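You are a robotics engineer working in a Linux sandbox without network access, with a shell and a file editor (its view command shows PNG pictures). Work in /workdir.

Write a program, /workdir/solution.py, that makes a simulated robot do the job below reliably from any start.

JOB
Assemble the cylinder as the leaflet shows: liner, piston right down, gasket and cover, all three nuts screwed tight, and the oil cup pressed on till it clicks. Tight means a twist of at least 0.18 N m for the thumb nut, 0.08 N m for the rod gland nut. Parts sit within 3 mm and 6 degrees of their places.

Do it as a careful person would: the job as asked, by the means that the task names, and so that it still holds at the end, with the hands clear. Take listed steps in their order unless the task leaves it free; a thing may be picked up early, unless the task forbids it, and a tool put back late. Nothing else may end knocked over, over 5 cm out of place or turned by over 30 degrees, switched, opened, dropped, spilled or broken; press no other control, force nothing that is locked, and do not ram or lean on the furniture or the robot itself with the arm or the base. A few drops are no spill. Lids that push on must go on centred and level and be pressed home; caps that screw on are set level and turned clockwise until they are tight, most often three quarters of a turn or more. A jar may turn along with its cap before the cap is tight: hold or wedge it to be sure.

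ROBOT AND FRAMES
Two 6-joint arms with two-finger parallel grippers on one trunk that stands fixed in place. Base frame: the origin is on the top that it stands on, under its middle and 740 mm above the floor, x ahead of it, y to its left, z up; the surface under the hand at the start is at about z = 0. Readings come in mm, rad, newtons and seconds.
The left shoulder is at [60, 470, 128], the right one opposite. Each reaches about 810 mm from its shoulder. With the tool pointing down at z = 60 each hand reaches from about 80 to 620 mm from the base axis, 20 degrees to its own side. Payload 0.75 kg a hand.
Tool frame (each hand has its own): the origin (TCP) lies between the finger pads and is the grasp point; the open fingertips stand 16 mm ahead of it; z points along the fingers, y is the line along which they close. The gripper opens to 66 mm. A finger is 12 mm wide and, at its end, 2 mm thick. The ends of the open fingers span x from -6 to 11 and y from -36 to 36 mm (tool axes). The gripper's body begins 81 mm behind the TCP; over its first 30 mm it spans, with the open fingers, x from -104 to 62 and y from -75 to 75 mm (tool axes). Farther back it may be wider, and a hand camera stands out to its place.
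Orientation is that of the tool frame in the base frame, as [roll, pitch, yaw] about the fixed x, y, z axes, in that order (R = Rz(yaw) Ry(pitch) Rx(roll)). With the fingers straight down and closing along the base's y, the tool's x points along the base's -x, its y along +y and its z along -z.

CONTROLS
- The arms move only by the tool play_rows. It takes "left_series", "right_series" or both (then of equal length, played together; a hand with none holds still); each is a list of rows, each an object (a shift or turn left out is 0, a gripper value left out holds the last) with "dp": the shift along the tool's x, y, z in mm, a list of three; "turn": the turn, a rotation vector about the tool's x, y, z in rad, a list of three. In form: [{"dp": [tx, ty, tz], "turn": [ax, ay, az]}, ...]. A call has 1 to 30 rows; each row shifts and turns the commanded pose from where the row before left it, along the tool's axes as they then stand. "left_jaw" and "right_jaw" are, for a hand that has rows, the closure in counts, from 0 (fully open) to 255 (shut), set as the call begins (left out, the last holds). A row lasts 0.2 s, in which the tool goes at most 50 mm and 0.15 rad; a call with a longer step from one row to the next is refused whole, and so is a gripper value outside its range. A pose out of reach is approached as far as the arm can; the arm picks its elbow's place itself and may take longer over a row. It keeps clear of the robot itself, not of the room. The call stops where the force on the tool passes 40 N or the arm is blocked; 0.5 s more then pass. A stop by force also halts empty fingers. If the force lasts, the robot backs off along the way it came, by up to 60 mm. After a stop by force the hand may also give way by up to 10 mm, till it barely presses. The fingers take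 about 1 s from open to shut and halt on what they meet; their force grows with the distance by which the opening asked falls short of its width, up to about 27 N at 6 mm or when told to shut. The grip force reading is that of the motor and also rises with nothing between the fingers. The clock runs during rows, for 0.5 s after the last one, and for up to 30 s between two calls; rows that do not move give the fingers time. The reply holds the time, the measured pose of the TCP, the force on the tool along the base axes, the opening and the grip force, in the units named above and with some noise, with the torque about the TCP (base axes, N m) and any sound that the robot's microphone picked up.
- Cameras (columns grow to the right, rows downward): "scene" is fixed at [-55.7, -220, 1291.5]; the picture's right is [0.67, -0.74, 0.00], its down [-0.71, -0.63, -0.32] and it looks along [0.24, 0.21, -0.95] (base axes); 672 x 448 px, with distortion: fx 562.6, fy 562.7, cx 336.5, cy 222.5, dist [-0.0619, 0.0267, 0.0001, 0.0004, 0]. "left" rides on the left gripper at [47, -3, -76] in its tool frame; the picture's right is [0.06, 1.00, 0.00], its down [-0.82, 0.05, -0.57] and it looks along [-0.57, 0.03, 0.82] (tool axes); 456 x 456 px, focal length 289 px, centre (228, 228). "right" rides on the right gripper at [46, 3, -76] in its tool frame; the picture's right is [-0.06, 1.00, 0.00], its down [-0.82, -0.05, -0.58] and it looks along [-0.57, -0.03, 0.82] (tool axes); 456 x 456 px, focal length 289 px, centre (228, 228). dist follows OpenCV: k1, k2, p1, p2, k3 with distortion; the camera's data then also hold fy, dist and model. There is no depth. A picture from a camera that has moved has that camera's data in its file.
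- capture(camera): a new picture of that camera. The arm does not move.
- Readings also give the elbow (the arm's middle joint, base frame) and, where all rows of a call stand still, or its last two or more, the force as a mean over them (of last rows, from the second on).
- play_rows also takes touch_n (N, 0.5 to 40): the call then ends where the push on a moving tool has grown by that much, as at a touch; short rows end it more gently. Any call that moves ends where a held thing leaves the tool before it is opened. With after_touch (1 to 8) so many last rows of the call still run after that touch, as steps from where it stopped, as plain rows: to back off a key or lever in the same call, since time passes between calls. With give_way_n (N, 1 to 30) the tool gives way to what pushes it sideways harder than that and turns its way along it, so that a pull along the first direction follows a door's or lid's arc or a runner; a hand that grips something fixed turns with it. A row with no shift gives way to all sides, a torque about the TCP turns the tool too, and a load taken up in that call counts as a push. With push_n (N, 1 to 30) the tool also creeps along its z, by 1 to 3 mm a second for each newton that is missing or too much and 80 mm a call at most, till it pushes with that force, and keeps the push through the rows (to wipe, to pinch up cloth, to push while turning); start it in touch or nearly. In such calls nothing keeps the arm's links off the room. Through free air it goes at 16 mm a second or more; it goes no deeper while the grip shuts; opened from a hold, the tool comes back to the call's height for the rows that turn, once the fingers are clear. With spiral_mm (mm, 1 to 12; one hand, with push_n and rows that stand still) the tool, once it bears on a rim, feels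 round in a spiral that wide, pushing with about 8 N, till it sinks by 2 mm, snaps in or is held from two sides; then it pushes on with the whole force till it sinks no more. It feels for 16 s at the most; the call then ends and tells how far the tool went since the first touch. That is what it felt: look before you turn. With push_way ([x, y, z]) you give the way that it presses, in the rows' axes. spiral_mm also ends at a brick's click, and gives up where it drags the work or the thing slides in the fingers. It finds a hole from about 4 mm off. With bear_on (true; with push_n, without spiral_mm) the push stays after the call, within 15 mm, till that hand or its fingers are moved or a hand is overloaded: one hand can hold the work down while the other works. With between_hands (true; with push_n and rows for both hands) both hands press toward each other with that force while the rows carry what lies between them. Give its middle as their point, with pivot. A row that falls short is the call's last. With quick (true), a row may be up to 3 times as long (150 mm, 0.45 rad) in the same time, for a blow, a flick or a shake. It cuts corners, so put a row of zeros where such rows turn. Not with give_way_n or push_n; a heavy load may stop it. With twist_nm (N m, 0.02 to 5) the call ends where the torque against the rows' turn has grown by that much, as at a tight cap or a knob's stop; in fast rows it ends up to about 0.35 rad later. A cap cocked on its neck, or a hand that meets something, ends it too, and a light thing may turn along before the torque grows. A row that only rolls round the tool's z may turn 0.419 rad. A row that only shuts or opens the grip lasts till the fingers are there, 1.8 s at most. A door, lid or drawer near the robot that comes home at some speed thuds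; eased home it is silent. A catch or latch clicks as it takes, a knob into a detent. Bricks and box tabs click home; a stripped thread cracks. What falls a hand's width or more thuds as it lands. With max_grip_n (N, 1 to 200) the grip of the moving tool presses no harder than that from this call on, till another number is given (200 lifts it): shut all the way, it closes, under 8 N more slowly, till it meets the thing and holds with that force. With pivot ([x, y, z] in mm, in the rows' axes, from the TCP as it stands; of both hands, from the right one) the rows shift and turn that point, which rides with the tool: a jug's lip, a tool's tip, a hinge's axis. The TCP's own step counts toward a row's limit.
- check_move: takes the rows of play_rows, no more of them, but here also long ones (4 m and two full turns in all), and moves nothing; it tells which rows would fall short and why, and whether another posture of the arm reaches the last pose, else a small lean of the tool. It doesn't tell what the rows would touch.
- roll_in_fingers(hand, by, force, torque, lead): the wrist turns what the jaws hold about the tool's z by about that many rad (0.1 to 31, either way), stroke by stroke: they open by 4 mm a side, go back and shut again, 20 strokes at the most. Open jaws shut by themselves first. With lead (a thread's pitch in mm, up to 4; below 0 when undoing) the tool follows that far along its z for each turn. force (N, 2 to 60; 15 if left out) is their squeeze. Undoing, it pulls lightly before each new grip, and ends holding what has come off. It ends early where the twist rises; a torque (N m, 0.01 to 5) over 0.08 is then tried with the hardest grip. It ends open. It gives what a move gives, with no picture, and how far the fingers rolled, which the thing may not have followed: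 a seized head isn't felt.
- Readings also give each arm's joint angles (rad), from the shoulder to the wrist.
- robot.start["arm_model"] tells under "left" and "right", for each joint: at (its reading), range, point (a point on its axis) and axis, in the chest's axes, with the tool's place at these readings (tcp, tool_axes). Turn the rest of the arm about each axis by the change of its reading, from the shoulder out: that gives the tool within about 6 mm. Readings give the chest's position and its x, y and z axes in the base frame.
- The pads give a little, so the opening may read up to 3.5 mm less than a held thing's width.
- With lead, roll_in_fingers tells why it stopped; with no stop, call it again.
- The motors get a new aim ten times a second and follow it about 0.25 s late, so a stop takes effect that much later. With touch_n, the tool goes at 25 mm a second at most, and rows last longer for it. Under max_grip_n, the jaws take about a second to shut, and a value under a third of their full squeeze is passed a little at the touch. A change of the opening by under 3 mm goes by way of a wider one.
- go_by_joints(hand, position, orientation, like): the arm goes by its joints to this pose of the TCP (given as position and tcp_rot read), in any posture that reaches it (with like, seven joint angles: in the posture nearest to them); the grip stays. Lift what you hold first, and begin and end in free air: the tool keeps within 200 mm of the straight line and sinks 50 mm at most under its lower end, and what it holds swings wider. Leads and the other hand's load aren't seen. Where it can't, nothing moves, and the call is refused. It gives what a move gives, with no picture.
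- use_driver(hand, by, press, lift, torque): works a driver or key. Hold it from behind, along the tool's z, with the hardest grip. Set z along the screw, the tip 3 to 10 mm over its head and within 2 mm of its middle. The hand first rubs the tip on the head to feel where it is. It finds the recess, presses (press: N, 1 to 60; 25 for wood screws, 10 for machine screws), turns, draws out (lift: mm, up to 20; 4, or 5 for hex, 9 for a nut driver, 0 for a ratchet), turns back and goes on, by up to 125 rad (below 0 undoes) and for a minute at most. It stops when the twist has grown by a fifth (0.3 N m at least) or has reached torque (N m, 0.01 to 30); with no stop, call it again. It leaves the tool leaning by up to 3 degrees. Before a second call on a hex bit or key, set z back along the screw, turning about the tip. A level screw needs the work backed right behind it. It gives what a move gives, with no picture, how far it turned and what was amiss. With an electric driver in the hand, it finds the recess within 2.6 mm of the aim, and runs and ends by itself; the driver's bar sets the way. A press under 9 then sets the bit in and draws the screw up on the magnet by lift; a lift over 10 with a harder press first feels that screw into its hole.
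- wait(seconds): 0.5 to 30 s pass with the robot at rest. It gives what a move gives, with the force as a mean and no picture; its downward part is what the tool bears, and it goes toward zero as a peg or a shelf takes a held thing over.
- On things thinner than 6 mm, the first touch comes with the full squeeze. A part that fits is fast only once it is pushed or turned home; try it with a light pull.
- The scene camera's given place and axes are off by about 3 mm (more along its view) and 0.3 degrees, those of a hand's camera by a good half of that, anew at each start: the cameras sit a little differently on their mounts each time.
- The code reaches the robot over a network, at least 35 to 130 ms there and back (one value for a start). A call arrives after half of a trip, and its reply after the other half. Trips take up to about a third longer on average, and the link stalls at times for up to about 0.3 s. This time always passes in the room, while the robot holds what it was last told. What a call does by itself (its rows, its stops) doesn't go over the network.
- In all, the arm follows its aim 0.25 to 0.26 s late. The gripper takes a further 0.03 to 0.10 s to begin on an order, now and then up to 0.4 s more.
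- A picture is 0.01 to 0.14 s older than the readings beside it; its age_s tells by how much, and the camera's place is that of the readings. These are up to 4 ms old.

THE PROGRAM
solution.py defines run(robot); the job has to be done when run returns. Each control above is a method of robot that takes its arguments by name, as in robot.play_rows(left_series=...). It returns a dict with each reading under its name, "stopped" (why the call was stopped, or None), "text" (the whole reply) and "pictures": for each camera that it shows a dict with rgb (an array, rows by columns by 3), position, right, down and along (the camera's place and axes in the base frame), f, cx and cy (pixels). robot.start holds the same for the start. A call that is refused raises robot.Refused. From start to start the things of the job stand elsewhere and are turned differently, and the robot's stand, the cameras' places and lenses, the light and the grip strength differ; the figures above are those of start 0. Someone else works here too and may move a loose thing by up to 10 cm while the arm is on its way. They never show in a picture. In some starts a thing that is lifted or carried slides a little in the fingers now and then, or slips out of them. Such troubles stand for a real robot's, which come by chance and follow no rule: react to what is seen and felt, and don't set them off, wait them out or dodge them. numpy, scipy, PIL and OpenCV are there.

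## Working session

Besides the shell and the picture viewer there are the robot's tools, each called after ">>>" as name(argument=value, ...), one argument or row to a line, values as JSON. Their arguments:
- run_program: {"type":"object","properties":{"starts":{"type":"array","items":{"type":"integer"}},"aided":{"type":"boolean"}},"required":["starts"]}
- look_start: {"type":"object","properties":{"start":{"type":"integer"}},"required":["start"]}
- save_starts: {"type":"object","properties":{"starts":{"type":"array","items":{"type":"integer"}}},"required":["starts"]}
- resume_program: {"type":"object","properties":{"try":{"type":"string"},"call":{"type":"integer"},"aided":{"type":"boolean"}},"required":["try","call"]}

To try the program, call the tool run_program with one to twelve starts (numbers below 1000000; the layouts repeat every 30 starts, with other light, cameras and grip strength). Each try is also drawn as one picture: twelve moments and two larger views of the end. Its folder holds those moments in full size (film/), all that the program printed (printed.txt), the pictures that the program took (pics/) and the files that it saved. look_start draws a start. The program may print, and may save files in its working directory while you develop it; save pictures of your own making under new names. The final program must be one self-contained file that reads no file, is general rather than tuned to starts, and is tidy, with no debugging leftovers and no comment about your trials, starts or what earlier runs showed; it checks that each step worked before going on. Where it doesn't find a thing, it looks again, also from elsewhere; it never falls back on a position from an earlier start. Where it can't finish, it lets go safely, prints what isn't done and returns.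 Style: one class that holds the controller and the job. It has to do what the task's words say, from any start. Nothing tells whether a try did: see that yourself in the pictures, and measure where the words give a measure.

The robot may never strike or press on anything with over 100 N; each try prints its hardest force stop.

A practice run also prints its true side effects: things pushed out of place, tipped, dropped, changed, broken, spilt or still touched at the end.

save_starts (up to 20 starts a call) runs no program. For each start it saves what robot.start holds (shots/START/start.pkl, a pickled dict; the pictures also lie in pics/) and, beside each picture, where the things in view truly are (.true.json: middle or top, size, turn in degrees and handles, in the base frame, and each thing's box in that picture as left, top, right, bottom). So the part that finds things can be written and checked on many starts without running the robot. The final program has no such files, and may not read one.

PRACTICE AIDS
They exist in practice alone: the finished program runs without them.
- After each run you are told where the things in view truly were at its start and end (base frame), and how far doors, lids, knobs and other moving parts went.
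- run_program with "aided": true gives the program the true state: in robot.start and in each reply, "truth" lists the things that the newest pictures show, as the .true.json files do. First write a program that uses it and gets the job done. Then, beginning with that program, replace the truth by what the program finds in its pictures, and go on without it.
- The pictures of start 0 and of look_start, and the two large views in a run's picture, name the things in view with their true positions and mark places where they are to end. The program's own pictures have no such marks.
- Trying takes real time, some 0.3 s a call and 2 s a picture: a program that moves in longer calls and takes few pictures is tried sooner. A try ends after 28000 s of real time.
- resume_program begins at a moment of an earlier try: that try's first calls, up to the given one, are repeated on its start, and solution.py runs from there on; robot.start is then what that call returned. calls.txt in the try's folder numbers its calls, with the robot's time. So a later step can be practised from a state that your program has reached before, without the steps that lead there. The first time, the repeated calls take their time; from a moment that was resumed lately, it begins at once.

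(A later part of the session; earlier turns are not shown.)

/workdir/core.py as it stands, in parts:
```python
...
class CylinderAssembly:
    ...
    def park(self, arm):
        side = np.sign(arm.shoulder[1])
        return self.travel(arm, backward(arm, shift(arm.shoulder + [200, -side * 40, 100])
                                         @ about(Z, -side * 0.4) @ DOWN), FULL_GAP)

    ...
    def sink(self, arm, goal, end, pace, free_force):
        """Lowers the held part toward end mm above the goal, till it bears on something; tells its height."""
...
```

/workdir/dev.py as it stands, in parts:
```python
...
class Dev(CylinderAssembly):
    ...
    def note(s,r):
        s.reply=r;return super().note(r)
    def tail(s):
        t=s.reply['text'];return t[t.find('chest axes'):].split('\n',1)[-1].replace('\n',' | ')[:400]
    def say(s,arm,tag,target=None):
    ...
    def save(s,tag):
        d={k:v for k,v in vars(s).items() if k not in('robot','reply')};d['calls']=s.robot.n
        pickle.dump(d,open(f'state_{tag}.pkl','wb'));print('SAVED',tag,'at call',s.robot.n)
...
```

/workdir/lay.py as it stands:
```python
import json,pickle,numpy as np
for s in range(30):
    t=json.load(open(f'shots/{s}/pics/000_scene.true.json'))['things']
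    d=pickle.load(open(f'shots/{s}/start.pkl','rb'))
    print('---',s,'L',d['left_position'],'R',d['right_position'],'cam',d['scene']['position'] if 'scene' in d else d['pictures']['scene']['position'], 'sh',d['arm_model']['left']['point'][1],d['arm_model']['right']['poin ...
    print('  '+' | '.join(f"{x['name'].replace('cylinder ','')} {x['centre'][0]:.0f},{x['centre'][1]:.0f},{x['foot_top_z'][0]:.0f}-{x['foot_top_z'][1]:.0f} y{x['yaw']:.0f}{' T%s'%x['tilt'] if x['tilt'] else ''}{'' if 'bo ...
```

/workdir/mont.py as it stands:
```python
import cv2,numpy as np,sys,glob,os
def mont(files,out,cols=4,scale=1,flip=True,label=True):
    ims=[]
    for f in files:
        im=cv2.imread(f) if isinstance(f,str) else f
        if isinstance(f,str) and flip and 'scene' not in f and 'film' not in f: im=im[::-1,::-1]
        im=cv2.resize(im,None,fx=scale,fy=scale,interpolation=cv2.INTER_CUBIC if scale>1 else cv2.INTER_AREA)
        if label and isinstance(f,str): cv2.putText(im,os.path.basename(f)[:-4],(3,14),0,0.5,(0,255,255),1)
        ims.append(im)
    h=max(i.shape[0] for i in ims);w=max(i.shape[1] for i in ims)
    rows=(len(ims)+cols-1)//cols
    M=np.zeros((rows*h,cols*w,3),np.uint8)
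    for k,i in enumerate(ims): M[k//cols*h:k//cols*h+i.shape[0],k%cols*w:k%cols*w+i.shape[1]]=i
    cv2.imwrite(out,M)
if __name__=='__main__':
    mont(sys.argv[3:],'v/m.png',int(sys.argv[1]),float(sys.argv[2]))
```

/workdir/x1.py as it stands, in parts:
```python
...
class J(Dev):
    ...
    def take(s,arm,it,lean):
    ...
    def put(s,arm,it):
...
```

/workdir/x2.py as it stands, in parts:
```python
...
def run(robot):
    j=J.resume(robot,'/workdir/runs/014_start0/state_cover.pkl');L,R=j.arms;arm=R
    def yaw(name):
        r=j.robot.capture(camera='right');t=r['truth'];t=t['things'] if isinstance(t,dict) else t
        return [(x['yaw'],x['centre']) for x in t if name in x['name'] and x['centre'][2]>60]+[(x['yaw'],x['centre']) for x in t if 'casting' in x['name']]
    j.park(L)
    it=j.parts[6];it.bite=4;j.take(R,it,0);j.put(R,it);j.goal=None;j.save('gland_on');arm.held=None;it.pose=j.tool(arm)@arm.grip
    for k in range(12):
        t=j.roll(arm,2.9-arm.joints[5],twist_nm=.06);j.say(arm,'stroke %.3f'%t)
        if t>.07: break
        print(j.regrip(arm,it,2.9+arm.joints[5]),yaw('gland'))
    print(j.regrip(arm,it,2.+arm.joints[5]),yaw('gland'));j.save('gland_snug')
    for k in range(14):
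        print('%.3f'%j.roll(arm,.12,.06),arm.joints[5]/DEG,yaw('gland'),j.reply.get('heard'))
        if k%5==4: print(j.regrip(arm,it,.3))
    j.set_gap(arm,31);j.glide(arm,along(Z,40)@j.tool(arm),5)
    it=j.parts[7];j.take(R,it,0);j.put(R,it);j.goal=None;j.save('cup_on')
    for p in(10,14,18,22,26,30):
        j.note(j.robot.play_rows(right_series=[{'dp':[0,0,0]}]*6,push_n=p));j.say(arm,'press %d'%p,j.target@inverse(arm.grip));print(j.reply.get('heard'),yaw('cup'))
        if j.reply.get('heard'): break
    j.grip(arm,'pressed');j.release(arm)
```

```bash
cd /workdir; cut -c1-210 runs/018_start0/printed.txt | sed 's/np.float64//g'
```

```text
gland nut 0.5797517443233956
   look 30 pre score 0.86 n 85 [0.75 0.28 -0.34 | 0.11 0.01 -0.03]
   part 0.88 58 [0.14 -0.48 0.22 | -0.00 0.04 0.00]
True
#200  240.1 settled    [-0.35 -0.28 0.52 | -0.26 0.25 -0.16] F [0.2 0.3 2.8] M [-0.14  0.27 -0.06] gap 46.0 0.0 
#201  241.4 shut       [0.34 0.04 0.24 | -0.16 0.02 0.08] F [1.2 2.1 5.5] M [-0.24  0.22  0.01] gap 23.9 27.4 
#203  247.2 hover      [0.02 0.58 2.73 | 0.16 -0.50 -0.17] F [ -6.2 -10.4  -3.1] M [ 0.19 -0.21 -0.05] gap 23.9 27.1 
   look 31 hover score 0.85 n 157 [1.08 -0.20 -0.10 | 0.00 0.17 -0.11]
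   grip 0.87 58 [-0.23 -0.06 -0.41 | -0.22 0.86 0.02] held at [-0.15  0.16 11.83]
         47.4 [-1.1   1.58] [-0.75  0.19  0.35] F [-1.4 -3.8  0.2] [1.   0.48] 
         43.4 [0.64 1.14] [-0.76  0.31  0.15] F [-0.5  0.7  3.7] [0.73 1.  ] 
         39.1 [0.51 0.41] [-0.98  0.39  0.23] F [1.4 2.6 3.2] [0.63 1.  ] 
         38.0 [ 0.25 -0.35] [-1.1   0.56 -0.  ] F [0.4 1.9 3.2] [0.66 1.  ] 
         36.6 [ 0.19 -0.59] [-1.16  0.71 -0.11] F [1.  1.4 2.6] [0.55 1.  ] 
         35.9 [ 0.29 -0.6 ] [-1.16  0.71 -0.11] F [-2.6 -4.   0.4] [0.53 1.  ] 
   look 32 e+11 score 0.84 n 182 [-0.31 -0.20 -0.14 | -0.02 0.02 -0.11]
   grip 0.88 58 [-0.15 0.06 0.15 | -0.24 -0.27 0.01] held at [-0.25  0.19 11.98]
         31.2 [1.56 0.51] [-0.69  0.57 -0.11] F [1.  2.8 2.5] [0.38 1.  ] 
         26.0 [ 0.27 -0.75] [-0.99  0.56 -0.08] F [2.9 5.3 2.9] [0.52 1.  ] 
         25.8 [ 0.07 -0.75] [-0.99  0.56 -0.08] F [-0.2  0.1  1.6] [0.55 1.  ] 
         25.8 [-0.64 -0.49] [-1.09  0.6  -0.08] F [-1.6 -5.9 -0.5] [0.42 1.  ] 
         25.8 [-0.63 -0.35] [-0.99  0.56 -0.08] F [-2.8 -5.4  0.8] [0.54 0.73] 
         25.4 [-0.64 -0.29] [-1.09  0.6  -0.08] F [-3.1 -7.1 -0.3] [0.35 1.  ] 
         25.2 [0.29 1.28] [-0.67  0.44 -0.06] F [0.1 0.7 1. ] [0.32 1.  ] 
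         24.7 [0.95 0.84] [-0.78  0.31  0.11] F [1.5 2.2 0.9] [0.28 1.  ] 
         24.3 [0.01 0.15] [-0.98  0.44  0.1 ] F [-2.7 -3.7 -0.6] [0.32 0.64] 
True
         22.3 [0.1  0.34] [-0.98  0.44  0.12] F [2.1 3.  2.5] [0.18 1.  ] 
         20.6 [0.21 0.36] [-0.87  0.4   0.14] F [2.3 2.5 3.8] [0.27 1.  ] 
         19.4 [0.01 0.25] [-0.87  0.4   0.14] F [1.3 2.4 3.7] [0.3 1. ] 
         18.1 [0.1  0.34] [-0.87  0.4   0.15] F [1.1 2.3 3.5] [0.21 1.  ] 
sunk to 18.115902069760992
   look 33 in score 0.84 n 181 [0.04 0.03 0.00 | -0.04 0.07 -0.04]
   grip 0.85 58 [0.11 0.03 -0.11 | -0.14 0.31 0.01] held at [-0.19  0.19 11.88]
SAVED gland_on at call 225
#226  266.2 stroke 0.031  F [2.  5.3 2.4] M [-0.26  0.07  0.04] gap 23.9 27.1 
((0.5144193402931958), (17.378184692848677), array([ 0.15,  0.42,  1.9 ,  0.01, -0.  , -0.  ])) [(-3.0, [285.0, -30.0, 110.0]), (-90.0, [285.0, -30.0, 53.0])]
#231  276.0 stroke 0.018  F [0.3 1.  1.6] M [-0.04  0.02  0.02] gap 6.8 26.8 
((0.5085457249889205), (16.983556090225562), array([ 0.38, -0.49,  2.69,  0.01, -0.  , -0.  ])) [(-3.0, [285.0, -30.0, 110.0]), (-90.0, [285.0, -30.0, 53.0])]
#237  287.0 stroke 0.003  F [-2.6 -4.5  0.8] M [ 0.05 -0.07  0.  ] gap 6.9 26.4 
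((0.5314442701003211), (16.110892276965274), array([-0.03, -0.85,  2.01,  0.  , -0.  ,  0.  ])) [(-3.0, [285.0, -29.0, 110.0]), (-90.0, [285.0, -30.0, 53.0])]
#242  298.6 stroke 0.010  F [2.1 4.1 0.7] M [-0.27  0.07  0.02] gap 7.3 26.6 
((0.577484817648195), (16.26095507757283), array([-0.32, -0.38,  1.96,  0.  , -0.  ,  0.  ])) [(-4.0, [285.0, -30.0, 110.0]), (-90.0, [285.0, -30.0, 53.0])]
#247  308.8 stroke 0.031  F [-2.5 -2.6 -0.6] M [-0.01 -0.11  0.03] gap 6.9 26.7 
((0.5171302681340185), (15.538612837411591), array([ 0.19, -0.98,  1.87,  0.01, -0.  ,  0.  ])) [(-8.0, [285.0, -29.0, 110.0]), (-90.0, [285.0, -30.0, 53.0])]
#257  323.4 stroke 0.049  F [1.1 1.8 1.5] M [-0.02  0.06  0.05] gap 6.7 26.9 
((0.5346938476119429), (16.18244845315263), array([ 0.16,  0.4 ,  1.92,  0.01, -0.01, -0.  ])) [(-8.0, [285.0, -30.0, 110.0]), (-90.0, [285.0, -30.0, 53.0])]
#263  333.4 stroke -0.007  F [0.  0.3 0.2] M [-0.17  0.05  0.  ] gap 7.3 27.0 
((0.533493398839735), (17.43895235421651), array([ 0.4 , -0.47,  1.59,  0.01, -0.  , -0.  ])) [(-8.0, [284.0, -30.0, 110.0]), (-90.0, [285.0, -30.0, 53.0])]
#269  343.8 stroke 0.008  F [0.5 2.1 1.9] M [-0.24  0.22  0.02] gap 6.8 26.9 
((0.5061548371771506), (17.496402485328616), array([ 0.26, -0.56,  1.9 ,  0.  , -0.  , -0.  ])) [(-8.0, [285.0, -29.0, 110.0]), (-90.0, [285.0, -30.0, 53.0])]
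#274  353.6 stroke 0.039  F [4.3 8.8 3.9] M [-0.26  0.15  0.05] gap 7.0 27.0 
((0.5095051955030203), (16.916773026448297), array([ 0.42, -0.53,  1.09,  0.  , -0.  , -0.  ])) [(-8.0, [285.0, -30.0, 110.0]), (-90.0, [285.0, -30.0, 53.0])]
#279  363.2 stroke 0.060  F [1.  1.4 0. ] M [0.   0.   0.06] gap 7.1 27.0 
((0.5200587984446562), (15.40828442678675), array([-0.18, -0.58,  0.13,  0.01, -0.  , -0.  ])) [(-8.0, [285.0, -30.0, 110.0]), (-90.0, [285.0, -30.0, 53.0])]
#286  375.8 stroke -0.013  F [2.  5.4 2. ] M [-0.31  0.12  0.  ] gap 7.0 26.6 
((0.4955765647774383), (16.86057355852064), array([-0.35,  0.24,  1.26,  0.01, -0.  , -0.  ])) [(-8.0, [285.0, -30.0, 110.0]), (-90.0, [285.0, -30.0, 53.0])]
#292  386.4 stroke -0.016  F [0.9 3.9 0.9] M [-0.13  0.08 -0.01] gap 6.8 27.0 
((0.5657745733270277), (15.565565615142546), array([-0.64,  0.35, -0.18,  0.01, -0.  , -0.  ])) [(-8.0, [285.0, -30.0, 110.0]), (-90.0, [285.0, -30.0, 53.0])]
((0.5310566467165677), (17.206385393752257), array([-0.26,  0.04,  1.36,  0.  ,  0.  ,  0.  ])) [(-8.0, [285.0, -30.0, 110.0]), (-90.0, [285.0, -30.0, 53.0])]
SAVED gland_snug at call 300
0.049 -107.96072703292535 [(-8.0, [285.0, -30.0, 110.0]), (-90.0, [285.0, -30.0, 53.0])] None
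0.038 -101.1398131316976 [(-8.0, [285.0, -30.0, 110.0]), (-90.0, [285.0, -30.0, 53.0])] None
0.025 -94.37641162194299 [(-8.0, [285.0, -30.0, 110.0]), (-90.0, [285.0, -30.0, 53.0])] None
0.008 -87.4646615888212 [(-8.0, [285.0, -30.0, 110.0]), (-90.0, [285.0, -30.0, 53.0])] None
0.009 -80.67964336783228 [(-8.0, [285.0, -30.0, 110.0]), (-90.0, [285.0, -30.0, 53.0])] None
((0.5619231042511481), (17.41673349321475), array([-0.21, -0.16,  1.14,  0.01,  0.  ,  0.  ]))
0.021 -90.77053077974385 [(-8.0, [285.0, -30.0, 110.0]), (-90.0, [285.0, -30.0, 53.0])] None
0.028 -83.9203741206905 [(-8.0, [285.0, -30.0, 110.0]), (-90.0, [285.0, -30.0, 53.0])] None
0.030 -77.14145977053732 [(-8.0, [285.0, -30.0, 110.0]), (-90.0, [285.0, -30.0, 53.0])] None
0.010 -70.38554358557879 [(-8.0, [285.0, -30.0, 110.0]), (-90.0, [285.0, -30.0, 53.0])] None
-0.002 -63.590115764060386 [(-8.0, [285.0, -30.0, 110.0]), (-90.0, [285.0, -30.0, 53.0])] None
((0.45804423120942384), (17.833716860416317), array([-0.54, -0.55,  1.63,  0.01,  0.01,  0.  ]))
0.051 -73.71336543261695 [(-8.0, [285.0, -29.0, 110.0]), (-90.0, [285.0, -30.0, 53.0])] None
0.013 -66.88900794067308 [(-8.0, [285.0, -29.0, 110.0]), (-90.0, [285.0, -30.0, 53.0])] None
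0.031 -59.84898080837622 [(-8.0, [285.0, -29.0, 110.0]), (-90.0, [285.0, -30.0, 53.0])] None
0.050 -53.109217679661626 [(-8.0, [285.0, -29.0, 110.0]), (-90.0, [285.0, -30.0, 53.0])] None
oil cup 0.45816736336352165
   look 34 pre score 0.95 n 12 [-0.02 0.01 0.11 | 0.02 0.00 -0.07]
   part 0.83 41 [0.12 -0.37 0.09 | 0.00 0.03 -0.00]
True
#346  443.4 settled    [-0.21 -0.13 0.10 | -0.03 -0.04 0.11] F [-1.3 -0.7  3.2] M [-0.13  0.16  0.  ] gap 40.7 0.1 
#347  444.8 shut       [-0.52 -0.34 -1.69 | -0.13 0.10 -0.12] F [1.1 1.3 3.8] M [-0.21  0.22  0.01] gap 18.3 26.5 
#349  468.3 hover      [1.36 -0.98 3.44 | 0.40 -0.70 -0.08] F [0.3 0.5 3.4] M [-0.22  0.21  0.01] gap 18.3 27.0 
   look 35 hover score 0.85 n 139 [0.11 0.42 -0.02 | -0.04 0.01 -0.04]
   grip 0.79 36 [0.20 0.19 -0.89 | -0.08 0.26 -0.01] held at [1.56 0.13 6.43]
         29.3 [ 0.43 -0.77] [-0.2  -0.27 -0.03] F [ 0.6 -0.2  3. ] [1. 1.] 
         26.6 [ 0.51 -0.6 ] [-0.19 -0.27 -0.02] F [ 0.1 -0.1  3.5] [1. 1.] 
         24.0 [ 0.33 -0.23] [-0.19 -0.15 -0.01] F [0.8 0.5 2.9] [1. 1.] 
         21.6 [-1.42  0.69] [0.15 0.25 0.  ] F [0.1 1.8 3.1] [1. 1.] 
         20.3 [-0.63  0.13] [0.04 0.08 0.01] F [1.4 2.9 3. ] [0.97 1.  ] 
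   look 36 e+11 score 0.86 n 121 [-0.06 -0.30 0.14 | 0.07 -0.12 -0.05]
   grip 0.77 36 [0.11 0.06 -0.20 | -0.04 0.03 0.00] held at [1.66 0.17 6.23]
         17.5 [-0.74  0.07] [0.13 0.01 0.04] F [0.2 1.8 2.6] [1. 1.] 
         16.0 [-0.45  0.47] [0.13 0.01 0.05] F [-0.3 -0.1  3.1] [1. 1.] 
         14.2 [-0.15 -0.13] [-0.04  0.02  0.06] F [-0.5  0.5  3.3] [0.98 1.  ] 
         12.6 [ 0.23 -0.04] [-0.04  0.02  0.07] F [-0.9 -0.7  1.8] [0.91 1.  ] 
         11.7 [0.32 0.26] [-0.04  0.02  0.07] F [-1.1  0.2  2.7] [0.73 1.  ] 
True
          9.7 [0.4  0.29] [0.07 0.02 0.08] F [1.6 1.6 3. ] [0.67 1.  ] 
          8.0 [-0.37  0.13] [-0.04 -0.03  0.15] F [-0.8  0.7  4.2] [0.56 1.  ] 
          5.0 [-0.39  0.44] [ 0.25 -0.08  0.24] F [-0.1  1.1  2.8] [0.55 1.  ] 
          2.9 [-0.61  0.23] [ 0.25 -0.08  0.13] F [0.7 2.1 3.7] [0.45 1.  ] 
sunk to 2.8776652722666967
   look 37 in score 0.87 n 106 [-0.18 -0.16 0.04 | -0.09 -0.00 -0.05]
   grip 0.84 36 [-0.09 0.03 0.12 | -0.09 -0.03 0.00] held at [1.58 0.16 6.35]
          1.6 [-0.61  0.58] [ 0.46 -0.1   0.14] F [-0.8 -0.8  6.7] [ 1.   -0.13] 
          1.6 [-0.53  0.59] [ 0.23 -0.22  0.14] F [ -5.5 -10.6   9.9] [1. 1.] 
sunk to 1.5530655112347418
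   look 38 down score 0.88 n 107 [-0.05 0.01 -0.18 | -0.09 -0.02 -0.06]
   grip 0.86 36 [0.24 -0.04 -0.29 | 0.05 0.32 -0.00] held at [1.7  0.14 6.06]
SAVED cup_on at call 369
#370  484.4 press 10   [-0.59 0.54 1.89 | 0.19 0.10 0.03] F [-2.5 -5.9 10.3] M [0.01 0.09 0.05] gap 18.3 27.2 
None [(-161.0, [242.0, -30.0, 73.0]), (-90.0, [285.0, -30.0, 53.0])]
#372  486.3 press 14   [-0.49 0.64 1.79 | 0.19 0.10 0.03] F [-2.6 -4.8 14.8] M [-0.15  0.16  0.04] gap 18.3 27.3 
None [(-161.0, [242.0, -30.0, 73.0]), (-90.0, [285.0, -30.0, 52.0])]
#374  488.1 press 18   [-0.50 0.74 1.78 | 0.30 0.05 0.03] F [-1.5 -3.2 21.1] M [-0.38  0.21  0.03] gap 18.3 27.5 
None [(-161.0, [242.0, -30.0, 73.0]), (-90.0, [285.0, -30.0, 52.0])]
#376  490.0 press 22   [-0.02 0.84 0.39 | 0.53 -0.18 0.05] F [-2.8 -6.2 22.5] M [-0.39  0.27  0.01] gap 18.3 27.3 
None [(-161.0, [242.0, -29.0, 73.0]), (-90.0, [285.0, -29.0, 52.0])]
#378  491.9 press 26   [0.73 0.82 -3.40 | 0.82 -0.34 0.08] F [-3.7 -9.2 26.7] M [-0.45  0.22  0.06] gap 17.7 27.1 
None [(-161.0, [242.0, -29.0, 73.0]), (-90.0, [285.0, -29.0, 52.0])]
#380  493.2 press 30   [1.50 0.70 -11.25 | 0.42 -0.33 0.00] F [-1.5 -5.6 -2.6] M [ 0.05 -0.12  0.02] gap 15.3 26.6 stopped in row 4 (right hand): the force on the tool passed 
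pop [(-161.0, [242.0, -30.0, 73.0]), (-90.0, [285.0, -29.0, 53.0])]
   look 39 pressed score 0.83 n 101 [0.06 0.70 0.14 | -0.07 -0.01 -0.16]
   grip 0.55 26 [-1.23 0.22 0.61 | -0.35 -0.40 0.01] held at [0.62 0.23 6.67]
#383  494.8 open        F [-3.  -4.4 -1.7] M [ 0.22 -0.16  0.02] gap 27.3 0.0 
   look 40 after score 0.85 n 209 [0.23 0.40 0.34 | 0.01 0.07 -0.16]
   placed 0.90 41 [0.14 -0.24 1.26 | -0.70 -0.51 -0.00]
```

```bash
cd /workdir && python3 - <<'E'
s=open('dev.py').read()
s=s.replace("""        s.reply=r;return super().note(r)""","""        s.reply=r
        if r.get('heard'): print('   HEARD',r['heard'],'at call',s.robot.n)
        return super().note(r)""")
open('dev.py','w').write(s)
s=open('x2.py').read()
s=s.replace("'/workdir/runs/014_start0/state_cover.pkl'","'/workdir/runs/018_start0/state_gland_on.pkl'")
s=s.replace("    j.park(L)\n","")
s=s.replace("it.bite=4;j.take(R,it,0);j.put(R,it);j.goal=None;j.save('gland_on')","it.bite=4;j.goal=j.target;print(j.sink(arm,j.target,-2,3,3.5));j.goal=None;j.save('gland_down')")
s=s.replace("j.save('cup_on')","j.save('cup_on');print(yaw('cup'))").replace("(10,14,18,22,26,30)","(10,14,18)")
s=s.replace("range(14)","range(12)")
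open('x2.py','w').write(s)
E
```

```text
(no output)
```

>>> resume_program(
  try="018_start0",
  call=225,
  aided=true,
)

```text
start 0: the program ran to its end; ended at 400 s after 103 calls; force stops 0; side effects: none; picture: runs/019_start0/film.png
truly, at the start (base frame, mm): cylinder liner middle [275.0, 88.0, 37.0], turned -18.0 degrees; piston middle [435.0, 108.0, 50.0], turned 26.0 degrees; cover gasket middle [245.0, 215.0, 22.0], turned -90.0 degrees; cylinder cover middle [378.0, 234.0, 22.0], turned 94.0 degrees; thumb nut middle [276.0, -134.0, 22.0], turned 110.0 degrees; thumb nut middle [264.0, -235.0, 22.0], turned 104.0 degrees; rod gland nut middle [337.0, -139.0, 17.0], turned 152.0 degrees; oil cup middle [429.0, -202.0, 16.0], turned -124.0 degrees; cylinder casting middle [285.0, -30.0, 53.0], turned -90.0 degrees; cylinder board middle [300.0, -30.0, 11.0], turned -90.0 degrees; leaflet middle [571.0, -15.0, 133.0], turned -90.0 degrees
truly, at the end (base frame, mm): piston middle [284.0, -30.0, 73.0], turned 1.0 degrees; cover gasket middle [285.0, -30.0, 80.0], turned -90.0 degrees; cylinder cover middle [285.0, -31.0, 94.0], turned 89.0 degrees; thumb nut middle [276.0, -134.0, 22.0], turned 110.0 degrees; thumb nut middle [264.0, -235.0, 22.0], turned 104.0 degrees; rod gland nut middle [285.0, -31.0, 107.0], turned 169.0 degrees; oil cup middle [242.0, -30.0, 73.0], turned -161.0 degrees; cylinder casting middle [285.0, -30.0, 53.0], turned -90.0 degrees; cylinder board middle [300.0, -30.0, 11.0], turned -90.0 degrees; leaflet middle [571.0, -15.0, 133.0], turned -90.0 degrees
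6 0.16 | 0.04 0.06 -0.00]
True
#301  358.7 settled    [-0.44 0.48 0.11 | -0.01 0.05 0.08] F [-3.1 -2.8  2. ] M [-0.12  0.04  0.05] gap 42.1 0.0 
#302  360.1 shut       [-1.07 1.27 -1.32 | 0.19 0.27 0.02] F [2.5 1.1 3.9] M [-0.22  0.17  0.07] gap 18.2 27.3 
#304  380.8 hover      [3.78 -1.71 0.23 | -0.50 -0.57 -0.64] F [-2.6 -5.6 -0.4] M [-0.21 -0.01  0.02] gap 18.2 27.4 
   look 35 hover score 0.83 n 138 [0.14 -0.11 -0.14 | -0.05 -0.04 -0.04]
   grip 0.78 40 [0.02 1.80 -0.34 | -0.42 0.24 -0.06] held at [ 1.9  -0.05  7.33]
         29.4 [1.68 1.81] [ 0.2  -0.45 -0.2 ] F [0.9 2.  2.5] [0.91 1.  ] 
         24.9 [0.58 0.3 ] [ 0.08 -0.27 -0.  ] F [0.7 1.1 2.4] [0.96 1.  ] 
         23.6 [0.37 0.19] [ 0.08 -0.27  0.12] F [1.2 1.2 3.1] [1. 1.] 
         23.2 [ 0.01 -0.05] [ 0.02 -0.15  0.12] F [ 0.3 -0.2  2.9] [1. 1.] 
         22.3 [-0.26  0.17] [ 0.08 -0.04  0.01] F [-0.1  0.7  3. ] [1.   0.91] 
         21.9 [-0.16  0.37] [ 0.08 -0.04  0.01] F [0.2 0.9 3. ] [1. 1.] 
         20.7 [-0.46  0.17] [ 0.08 -0.04  0.02] F [0.7 0.5 4. ] [1. 1.] 
   look 36 e+11 score 0.86 n 122 [-0.06 -0.06 -0.34 | 0.02 -0.19 -0.02]
   grip 0.81 36 [0.39 0.23 -0.54 | -0.07 0.17 -0.00] held at [2.23 0.15 6.79]
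         17.6 [-0.65  0.2 ] [0.16 0.17 0.05] F [0.2 0.6 3.7] [1. 1.] 
         14.2 [-0.87 -0.11] [0.16 0.17 0.07] F [-0.9  0.1  2.9] [1. 1.] 
         11.5 [-0.57 -0.76] [-0.12  0.18  0.08] F [-2.2 -3.6  1.2] [1.   0.32] 
         10.0 [-0.69 -1.01] [-0.41  0.24  0.08] F [-3.6 -8.2 -1.4] [1.   0.93] 
          8.9 [-0.7 -0.6] [-0.41  0.24  0.09] F [ -4.3 -10.2  -1.5] [0.79 1.  ] 
False
          7.9 [-0.39  0.65] [-0.12  0.18 -0.08] F [1.1 4.6 5.3] [0.66 1.  ] 
sunk to 7.911049772717135
   look 37 in score 0.87 n 103 [-0.14 -0.15 -0.61 | -0.03 -0.10 -0.03]
   grip 0.83 36 [-0.20 -0.01 0.11 | -0.01 -0.21 -0.00] held at [2.11 0.13 6.9 ]
SAVED cup_on at call 320
[(-161.0, [242.0, -30.0, 78.0]), (-90.0, [285.0, -30.0, 53.0])]
   HEARD snap at call 322
#322  394.0 press 10   [-0.31 0.73 1.59 | 0.30 -0.11 0.03] F [-1.9 -1.3 13.3] M [-0.4   0.12  0.01] gap 18.2 27.2 
snap [(-161.0, [242.0, -30.0, 73.0]), (-90.0, [285.0, -30.0, 52.0])]
   look 38 pressed score 0.87 n 107 [0.32 0.12 -0.02 | -0.08 -0.01 -0.07]
   grip 0.86 36 [0.21 -0.02 -0.19 | 0.03 0.41 -0.00] held at [2.17 0.13 6.72]
#325  396.5 open        F [-2.6 -4.6 -1.5] M [ 0.22 -0.1  -0.04] gap 27.2 0.0 
   look 39 after score 0.83 n 230 [0.13 -0.15 0.18 | 0.11 -0.08 -0.03]
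   placed 0.91 41 [0.18 0.06 1.06 | -0.11 -0.57 0.00]
```

```bash
cd /workdir; cut -c1-210 runs/019_start0/printed.txt | sed 's/np.float64//g' | head -75
```

```text
         13.1 [-0.29 -0.66] [-1.32  0.63  0.06] F [2.3 5.1 3. ] [0.17 1.  ] 
         11.4 [0.04 0.33] [-1.06  0.48 -0.32] F [1.6 2.4 2.3] [0.15 1.  ] 
          7.8 [-0.29 -0.  ] [-1.05  0.54  0.05] F [1.5 4.3 2.9] [0.13 1.  ] 
          6.0 [-0.08  0.46] [-0.83  0.46  0.07] F [1.4 2.2 3.1] [0.18 1.  ] 
          4.9 [0.22 0.61] [-0.67  0.4  -0.02] F [ 3.8  7.  11.4] [0.26 1.  ] 
4.8899654242716935
SAVED gland_down at call 230
#231  270.4 stroke 0.047  F [-0.9 -2.1  7.2] M [-0.18 -0.08  0.05] gap 24.0 26.9 
((0.8238186462443264), (4.755032543456636), array([ 0.58,  0.16,  3.07, -0.  ,  0.  , -0.  ])) [(-2.0, [285.0, -29.0, 109.0]), (-90.0, [285.0, -30.0, 53.0])]
#236  281.5 stroke 0.047  F [-2.2 -5.2  0.9] M [ 0.14 -0.16  0.04] gap 24.0 27.5 
((0.823115544185123), (4.013518271046976), array([-0.14,  0.44,  2.9 ,  0.  ,  0.  ,  0.  ])) [(27.0, [285.0, -30.0, 108.0]), (-90.0, [285.0, -30.0, 53.0])]
#242  293.2 stroke 0.020  F [-2.6 -3.2  0.5] M [-0.03 -0.05  0.02] gap 24.0 27.0 
((0.8288760464855031), (3.2702512644991515), array([-0.01, -0.47,  1.67, -0.  ,  0.  ,  0.  ])) [(55.0, [285.0, -29.0, 107.0]), (-90.0, [285.0, -30.0, 53.0])]
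#247  303.3 stroke inf  F [-1.7 -2.7 -2.8] M [ 0.28 -0.15 -0.16] gap 23.9 27.0 stopped in row 12 (right hand): the torque grew by the amoun
((0.8291820616706521), (2.6159810370287033), array([ 0.8 , -0.24,  1.57, -0.  ,  0.  , -0.  ])) [(-180.0, [285.0, -29.0, 107.0]), (-90.0, [285.0, -30.0, 53.0])]
SAVED gland_snug at call 251
0.164 -110.2484452054609 [(175.0, [285.0, -29.0, 107.0]), (-90.0, [285.0, -30.0, 53.0])] None
0.204 -103.18391696103177 [(169.0, [285.0, -29.0, 107.0]), (-90.0, [285.0, -30.0, 53.0])] None
0.207 -96.78919965923787 [(169.0, [285.0, -29.0, 107.0]), (-90.0, [285.0, -30.0, 53.0])] None
0.312 -90.31133713285345 [(169.0, [285.0, -29.0, 107.0]), (-90.0, [285.0, -30.0, 53.0])] None
0.229 -82.88589527557673 [(169.0, [285.0, -29.0, 107.0]), (-90.0, [285.0, -30.0, 53.0])] None
((0.8753263760636931), (2.480010718899109), array([-1.05,  0.79,  2.11,  0.01,  0.  ,  0.  ]))
0.283 -93.37480450228668 [(169.0, [285.0, -30.0, 107.0]), (-90.0, [285.0, -30.0, 53.0])] None
0.254 -86.09670261361981 [(169.0, [285.0, -31.0, 107.0]), (-90.0, [285.0, -30.0, 53.0])] None
0.227 -79.48359890572009 [(169.0, [285.0, -31.0, 107.0]), (-90.0, [285.0, -30.0, 53.0])] None
0.318 -72.87198951891202 [(169.0, [284.0, -31.0, 107.0]), (-90.0, [285.0, -30.0, 53.0])] None
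0.324 -66.11685229074658 [(169.0, [284.0, -31.0, 107.0]), (-90.0, [285.0, -30.0, 53.0])] None
((0.8766081749768766), (1.6143923176619097), array([-0.09,  0.09,  0.46,  0.  , -0.  , -0.  ]))
0.235 -76.49795003635725 [(169.0, [285.0, -31.0, 107.0]), (-90.0, [285.0, -30.0, 53.0])] None
0.317 -69.83990079695562 [(169.0, [285.0, -31.0, 107.0]), (-90.0, [285.0, -30.0, 53.0])] None
oil cup 0.45819160009383403
   look 34 pre score 0.95 n 11 [0.18 0.02 -0.02 | -0.00 -0.00 0.01]
   part 0.83 42 [0.60 -0.76 0.16 | 0.04 0.06 -0.00]
True
#301  358.7 settled    [-0.44 0.48 0.11 | -0.01 0.05 0.08] F [-3.1 -2.8  2. ] M [-0.12  0.04  0.05] gap 42.1 0.0 
#302  360.1 shut       [-1.07 1.27 -1.32 | 0.19 0.27 0.02] F [2.5 1.1 3.9] M [-0.22  0.17  0.07] gap 18.2 27.3 
#304  380.8 hover      [3.78 -1.71 0.23 | -0.50 -0.57 -0.64] F [-2.6 -5.6 -0.4] M [-0.21 -0.01  0.02] gap 18.2 27.4 
   look 35 hover score 0.83 n 138 [0.14 -0.11 -0.14 | -0.05 -0.04 -0.04]
   grip 0.78 40 [0.02 1.80 -0.34 | -0.42 0.24 -0.06] held at [ 1.9  -0.05  7.33]
         29.4 [1.68 1.81] [ 0.2  -0.45 -0.2 ] F [0.9 2.  2.5] [0.91 1.  ] 
         24.9 [0.58 0.3 ] [ 0.08 -0.27 -0.  ] F [0.7 1.1 2.4] [0.96 1.  ] 
         23.6 [0.37 0.19] [ 0.08 -0.27  0.12] F [1.2 1.2 3.1] [1. 1.] 
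         23.2 [ 0.01 -0.05] [ 0.02 -0.15  0.12] F [ 0.3 -0.2  2.9] [1. 1.] 
         22.3 [-0.26  0.17] [ 0.08 -0.04  0.01] F [-0.1  0.7  3. ] [1.   0.91] 
         21.9 [-0.16  0.37] [ 0.08 -0.04  0.01] F [0.2 0.9 3. ] [1. 1.] 
         20.7 [-0.46  0.17] [ 0.08 -0.04  0.02] F [0.7 0.5 4. ] [1. 1.] 
   look 36 e+11 score 0.86 n 122 [-0.06 -0.06 -0.34 | 0.02 -0.19 -0.02]
   grip 0.81 36 [0.39 0.23 -0.54 | -0.07 0.17 -0.00] held at [2.23 0.15 6.79]
         17.6 [-0.65  0.2 ] [0.16 0.17 0.05] F [0.2 0.6 3.7] [1. 1.] 
         14.2 [-0.87 -0.11] [0.16 0.17 0.07] F [-0.9  0.1  2.9] [1. 1.] 
         11.5 [-0.57 -0.76] [-0.12  0.18  0.08] F [-2.2 -3.6  1.2] [1.   0.32] 
         10.0 [-0.69 -1.01] [-0.41  0.24  0.08] F [-3.6 -8.2 -1.4] [1.   0.93] 
          8.9 [-0.7 -0.6] [-0.41  0.24  0.09] F [ -4.3 -10.2  -1.5] [0.79 1.  ] 
False
          7.9 [-0.39  0.65] [-0.12  0.18 -0.08] F [1.1 4.6 5.3] [0.66 1.  ] 
sunk to 7.911049772717135
   look 37 in score 0.87 n 103 [-0.14 -0.15 -0.61 | -0.03 -0.10 -0.03]
   grip 0.83 36 [-0.20 -0.01 0.11 | -0.01 -0.21 -0.00] held at [2.11 0.13 6.9 ]
SAVED cup_on at call 320
[(-161.0, [242.0, -30.0, 78.0]), (-90.0, [285.0, -30.0, 53.0])]
   HEARD snap at call 322
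#322  394.0 press 10   [-0.31 0.73 1.59 | 0.30 -0.11 0.03] F [-1.9 -1.3 13.3] M [-0.4   0.12  0.01] gap 18.2 27.2 
snap [(-161.0, [242.0, -30.0, 73.0]), (-90.0, [285.0, -30.0, 52.0])]
   look 38 pressed score 0.87 n 107 [0.32 0.12 -0.02 | -0.08 -0.01 -0.07]
   grip 0.86 36 [0.21 -0.02 -0.19 | 0.03 0.41 -0.00] held at [2.17 0.13 6.72]
#325  396.5 open        F [-2.6 -4.6 -1.5] M [ 0.22 -0.1  -0.04] gap 27.2 0.0 
   look 39 after score 0.83 n 230 [0.13 -0.15 0.18 | 0.11 -0.08 -0.03]
   placed 0.91 41 [0.18 0.06 1.06 | -0.11 -0.57 0.00]
```

```bash
cd /workdir
python3 mont.py 5 0.56 $(for i in $(seq 0 29); do ls shots/$i/pics/*scene.png; done); python3 lay.py | cut -c1-260 | head -34
```

```text
--- 0 L [311.7, 165.1, 234.3] R [331.4, -119.7, 233.9] cam [ -55.7 -220.  1291.5] sh [60.0, 470.0, 0.0] [60.0, -470.0, 0.0] [-0.1, -0.2, 128.1]
  liner 275,88,9-65 y-18 | piston 435,108,0-100 y26 | cover gasket 245,215,21-23 y-90 | cover 378,234,9-34 y94 | thumb nut 276,-134,9-34 y110 | thumb nut 264,-235,9-34 y104 | rod gland nut 337,-139,9-24 y152 | oil cup 429,-202,0-31 y-124 HID | casting 285,-30,
--- 1 L [344.3, 76.0, 257.5] R [277.5, -219.8, 318.5] cam [-80.3 129.  948.4] sh [60.0, 470.0, 0.0] [60.0, -470.0, 0.0] [0.1, 0.0, 128.0]
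  liner 159,39,9-65 y102 | piston 230,55,9-109 y-87 | cover gasket 145,165,21-23 y-90 | cover 316,164,-5-46 y112 T17 | thumb nut 146,-194,9-34 y-109 | thumb nut 113,-272,9-34 y111 | rod gland nut 272,-115,9-24 y85 | oil cup 260,-242,9-40 y158 | leaflet 475,-80
--- 2 L [308.0, 172.6, 266.8] R [339.3, -97.3, 233.3] cam [ 86.  -83.5 950.6] sh [60.0, 470.0, 0.0] [60.0, -470.0, 0.0] [0.1, 0.0, 128.0]
  liner 290,155,9-65 y-88 | piston 393,154,9-109 y49 | cover gasket 295,265,21-23 y-90 | cover 445,242,9-34 y-14 | thumb nut 319,-124,9-34 y131 | thumb nut 295,-243,9-34 y165 | rod gland nut 492,-108,0-15 y-105 HID | oil cup 346,-227,9-40 y57 | casting 335,20,
--- 3 L [332.9, 115.5, 234.2] R [334.0, -112.6, 233.4] cam [-307.4 -509.9  586.4] sh [60.0, 470.0, 0.0] [60.0, -470.0, 0.0] [-0.1, -0.0, 128.0]
  liner 250,122,9-65 y109 | piston 388,4,0-100 y151 | cover gasket 195,215,21-23 y-90 | cover 349,215,9-34 y-72 | thumb nut 207,-129,9-34 y17 | thumb nut 194,-241,9-34 y165 | rod gland nut 386,-198,0-15 y-134 | oil cup 355,-254,9-40 y125 | casting 235,-30,9-96
--- 4 L [321.8, 144.2, 281.9] R [269.3, -102.7, 285.5] cam [  42.3 -190.9  962.2] sh [60.0, 470.0, 0.0] [60.0, -470.0, 0.0] [0.0, -0.2, 128.1]
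  liner 240,105,9-65 y-88 | piston 427,105,0-100 y-20 | cover gasket 245,215,21-23 y-90 | cover 345,215,9-34 y-92 | thumb nut 295,-170,9-34 y-56 | thumb nut 256,-274,9-34 y-110 | rod gland nut 435,-216,0-15 y2 | oil cup 333,-323,9-40 y86 | casting 285,-30,9-96
--- 5 L [324.9, 399.8, 343.8] R [395.7, -470.7, 203.5] cam [-104.9  -63.7 1115.8] sh [60.0, 470.0, 0.0] [60.0, -470.0, 0.0] [0.1, -0.1, 127.9]
  liner 206,183,9-65 y31 | piston 327,176,0-100 y175 | cover gasket 145,315,21-23 y-90 | cover 286,309,9-34 y141 | thumb nut 154,-78,9-34 y-95 | thumb nut 201,-186,9-34 y117 | rod gland nut 247,-33,9-24 y144 | oil cup 268,-94,9-40 y146 | leaflet 464,90,0-265 y
--- 6 L [343.3, 79.4, 233.4] R [332.3, -253.3, 256.2] cam [  70.7 -129.8  999.5] sh [60.0, 470.0, 0.0] [60.0, -470.0, 0.0] [0.1, -0.0, 128.0]
  liner 279,70,9-65 y-52 | piston 424,53,9-109 y-128 | cover gasket 295,165,21-23 y-90 | cover 417,216,9-34 y176 | thumb nut 282,-225,9-34 y-48 | thumb nut 315,-329,9-34 y-140 | rod gland nut 433,-205,9-24 y-155 | oil cup 435,-332,9-40 y-50 | casting 335,-80,9
--- 7 L [339.2, 409.1, 302.8] R [395.6, -469.5, 203.3] cam [ -92.5  122.  1111.2] sh [60.0, 470.0, 0.0] [60.0, -470.0, 0.0] [0.1, -0.1, 127.9]
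  liner 158,222,9-65 y137 | piston 288,162,9-109 y38 | cover gasket 145,315,21-23 y-90 | cover 272,335,9-34 y63 | thumb nut 191,-77,9-34 y-115 | thumb nut 210,-206,9-34 y157 | rod gland nut 318,-44,-2-28 y153 T31 | oil cup 255,-161,9-40 y6 | leaflet 458,94,0-2
--- 8 L [273.3, 92.5, 286.7] R [322.9, -142.8, 234.7] cam [-130.4  281.9 1272.8] sh [60.0, 470.0, 0.0] [60.0, -470.0, 0.0] [-0.0, 0.0, 128.0]
  liner 232,72,9-65 y22 | piston 395,104,9-109 y-33 HID | cover gasket 245,215,21-23 y-90 | cover 364,232,9-34 y-92 | thumb nut 301,-172,9-34 y97 | thumb nut 258,-315,9-34 y-2 | rod gland nut 375,-173,9-24 y93 | oil cup 386,-238,9-40 y-84 | casting 285,-30,9-9
--- 9 L [322.0, 142.9, 234.0] R [329.8, -124.7, 234.2] cam [ -13. -103.  984.] sh [60.0, 470.0, 0.0] [60.0, -470.0, 0.0] [-0.0, -0.0, 128.2]
  liner 190,105,9-65 y-88 | piston 392,84,0-100 y-125 | cover gasket 195,215,21-23 y-90 | cover 344,295,-2-44 y57 T11 | thumb nut 190,-165,9-34 y-90 | thumb nut 225,-227,9-34 y152 | rod gland nut 394,-17,0-15 y-143 | oil cup 317,-256,9-40 y101 | casting 235,-3
--- 10 L [297.5, 191.4, 278.2] R [287.6, -20.9, 233.2] cam [-89.   -5.3 983. ] sh [60.0, 470.0, 0.0] [60.0, -470.0, 0.0] [-0.0, -0.2, 128.2]
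  liner 140,155,9-65 y-88 | piston 255,159,9-109 y41 | cover gasket 145,265,21-23 y-90 | cover 327,312,-1-39 y11 T8 | thumb nut 171,-98,9-34 y-108 | thumb nut 151,-212,9-34 y76 | rod gland nut 321,-105,-2-26 y-38 T25 | oil cup 344,-168,-4-37 y143 T149 | leafle
--- 11 L [339.3, 95.1, 233.7] R [318.2, -152.6, 234.3] cam [-285.9 -699.9 1490.4] sh [60.0, 470.0, 0.0] [60.0, -470.0, 0.0] [0.1, -0.0, 127.8]
  liner 338,82,9-65 y35 | piston 411,108,9-109 y-110 | cover gasket 295,215,21-23 y-90 | cover 454,279,9-34 y7 | thumb nut 270,-156,9-34 y83 | thumb nut 310,-265,9-34 y0 HID | rod gland nut 361,-185,9-24 y41 HID | oil cup 377,-272,9-40 y-42 | casting 335,-30,9
--- 12 L [279.9, 215.6, 324.6] R [350.1, -45.6, 233.3] cam [-117.1  -19.3  930.9] sh [60.0, 470.0, 0.0] [60.0, -470.0, 0.0] [-0.1, 0.1, 127.9]
  liner 216,113,9-65 y-89 | piston 336,90,9-109 y21 | cover gasket 195,265,21-23 y-90 | cover 290,306,9-34 y-105 | thumb nut 190,-115,9-34 y-90 | thumb nut 216,-164,9-34 y158 | rod gland nut 296,-81,9-24 y-105 | oil cup 312,-159,9-40 y-52 | casting 235,20,9-96
--- 13 L [329.0, 127.3, 233.8] R [326.0, -133.4, 260.7] cam [-80.5 -92.9 957.9] sh [60.0, 470.0, 0.0] [60.0, -470.0, 0.0] [-0.0, -0.1, 128.0]
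  liner 229,72,9-65 y3 | piston 334,73,9-109 y-138 | cover gasket 245,215,21-23 y-90 | cover 372,240,9-34 y-133 | thumb nut 242,-184,9-34 y136 | thumb nut 252,-323,9-34 y-115 | rod gland nut 366,-187,9-24 y25 | oil cup 297,-265,9-40 y149 | casting 285,-30,9-96
--- 14 L [327.2, 316.4, 311.3] R [395.5, -469.7, 203.7] cam [-176.6  183.6 1095.9] sh [60.0, 470.0, 0.0] [60.0, -470.0, 0.0] [-0.1, 0.1, 128.1]
  liner 149,165,9-65 y177 | piston 267,207,9-109 y-144 | cover gasket 145,315,21-23 y-90 | cover 248,383,9-34 y-42 | thumb nut 130,-51,9-34 y31 | thumb nut 168,-112,9-34 y-70 | rod gland nut 297,-80,9-24 y79 | oil cup 200,-157,9-40 y169 | leaflet 455,115,0-265
--- 15 L [326.1, 133.4, 234.2] R [336.6, -107.0, 233.5] cam [ -43.7 -157.6  944.5] sh [60.0, 470.0, 0.0] [60.0, -470.0, 0.0] [0.1, 0.2, 128.0]
  liner 190,105,9-65 y-88 | piston 387,188,0-100 y88 | cover gasket 195,215,21-23 y-90 | cover 287,183,9-34 y84 | thumb nut 206,-134,9-34 y13 | thumb nut 191,-292,9-34 y-50 | rod gland nut 256,-152,9-24 y-70 | oil cup 265,-203,9-40 y83 | casting 235,-30,9-96 y
--- 16 L [309.4, 170.0, 265.2] R [348.8, -51.7, 233.0] cam [-133.1 -350.4  828.5] sh [60.0, 470.0, 0.0] [60.0, -470.0, 0.0] [-0.3, -0.1, 127.9]
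  liner 213,121,9-65 y47 | piston 312,128,9-109 y74 | cover gasket 195,265,21-23 y-90 | cover 287,326,9-34 y-82 | thumb nut 212,-86,9-34 y-76 | thumb nut 231,-158,9-34 y49 | rod gland nut 325,-115,9-24 y130 | oil cup 381,-155,-5-24 y-95 T88 HID | leaflet 505,3
```

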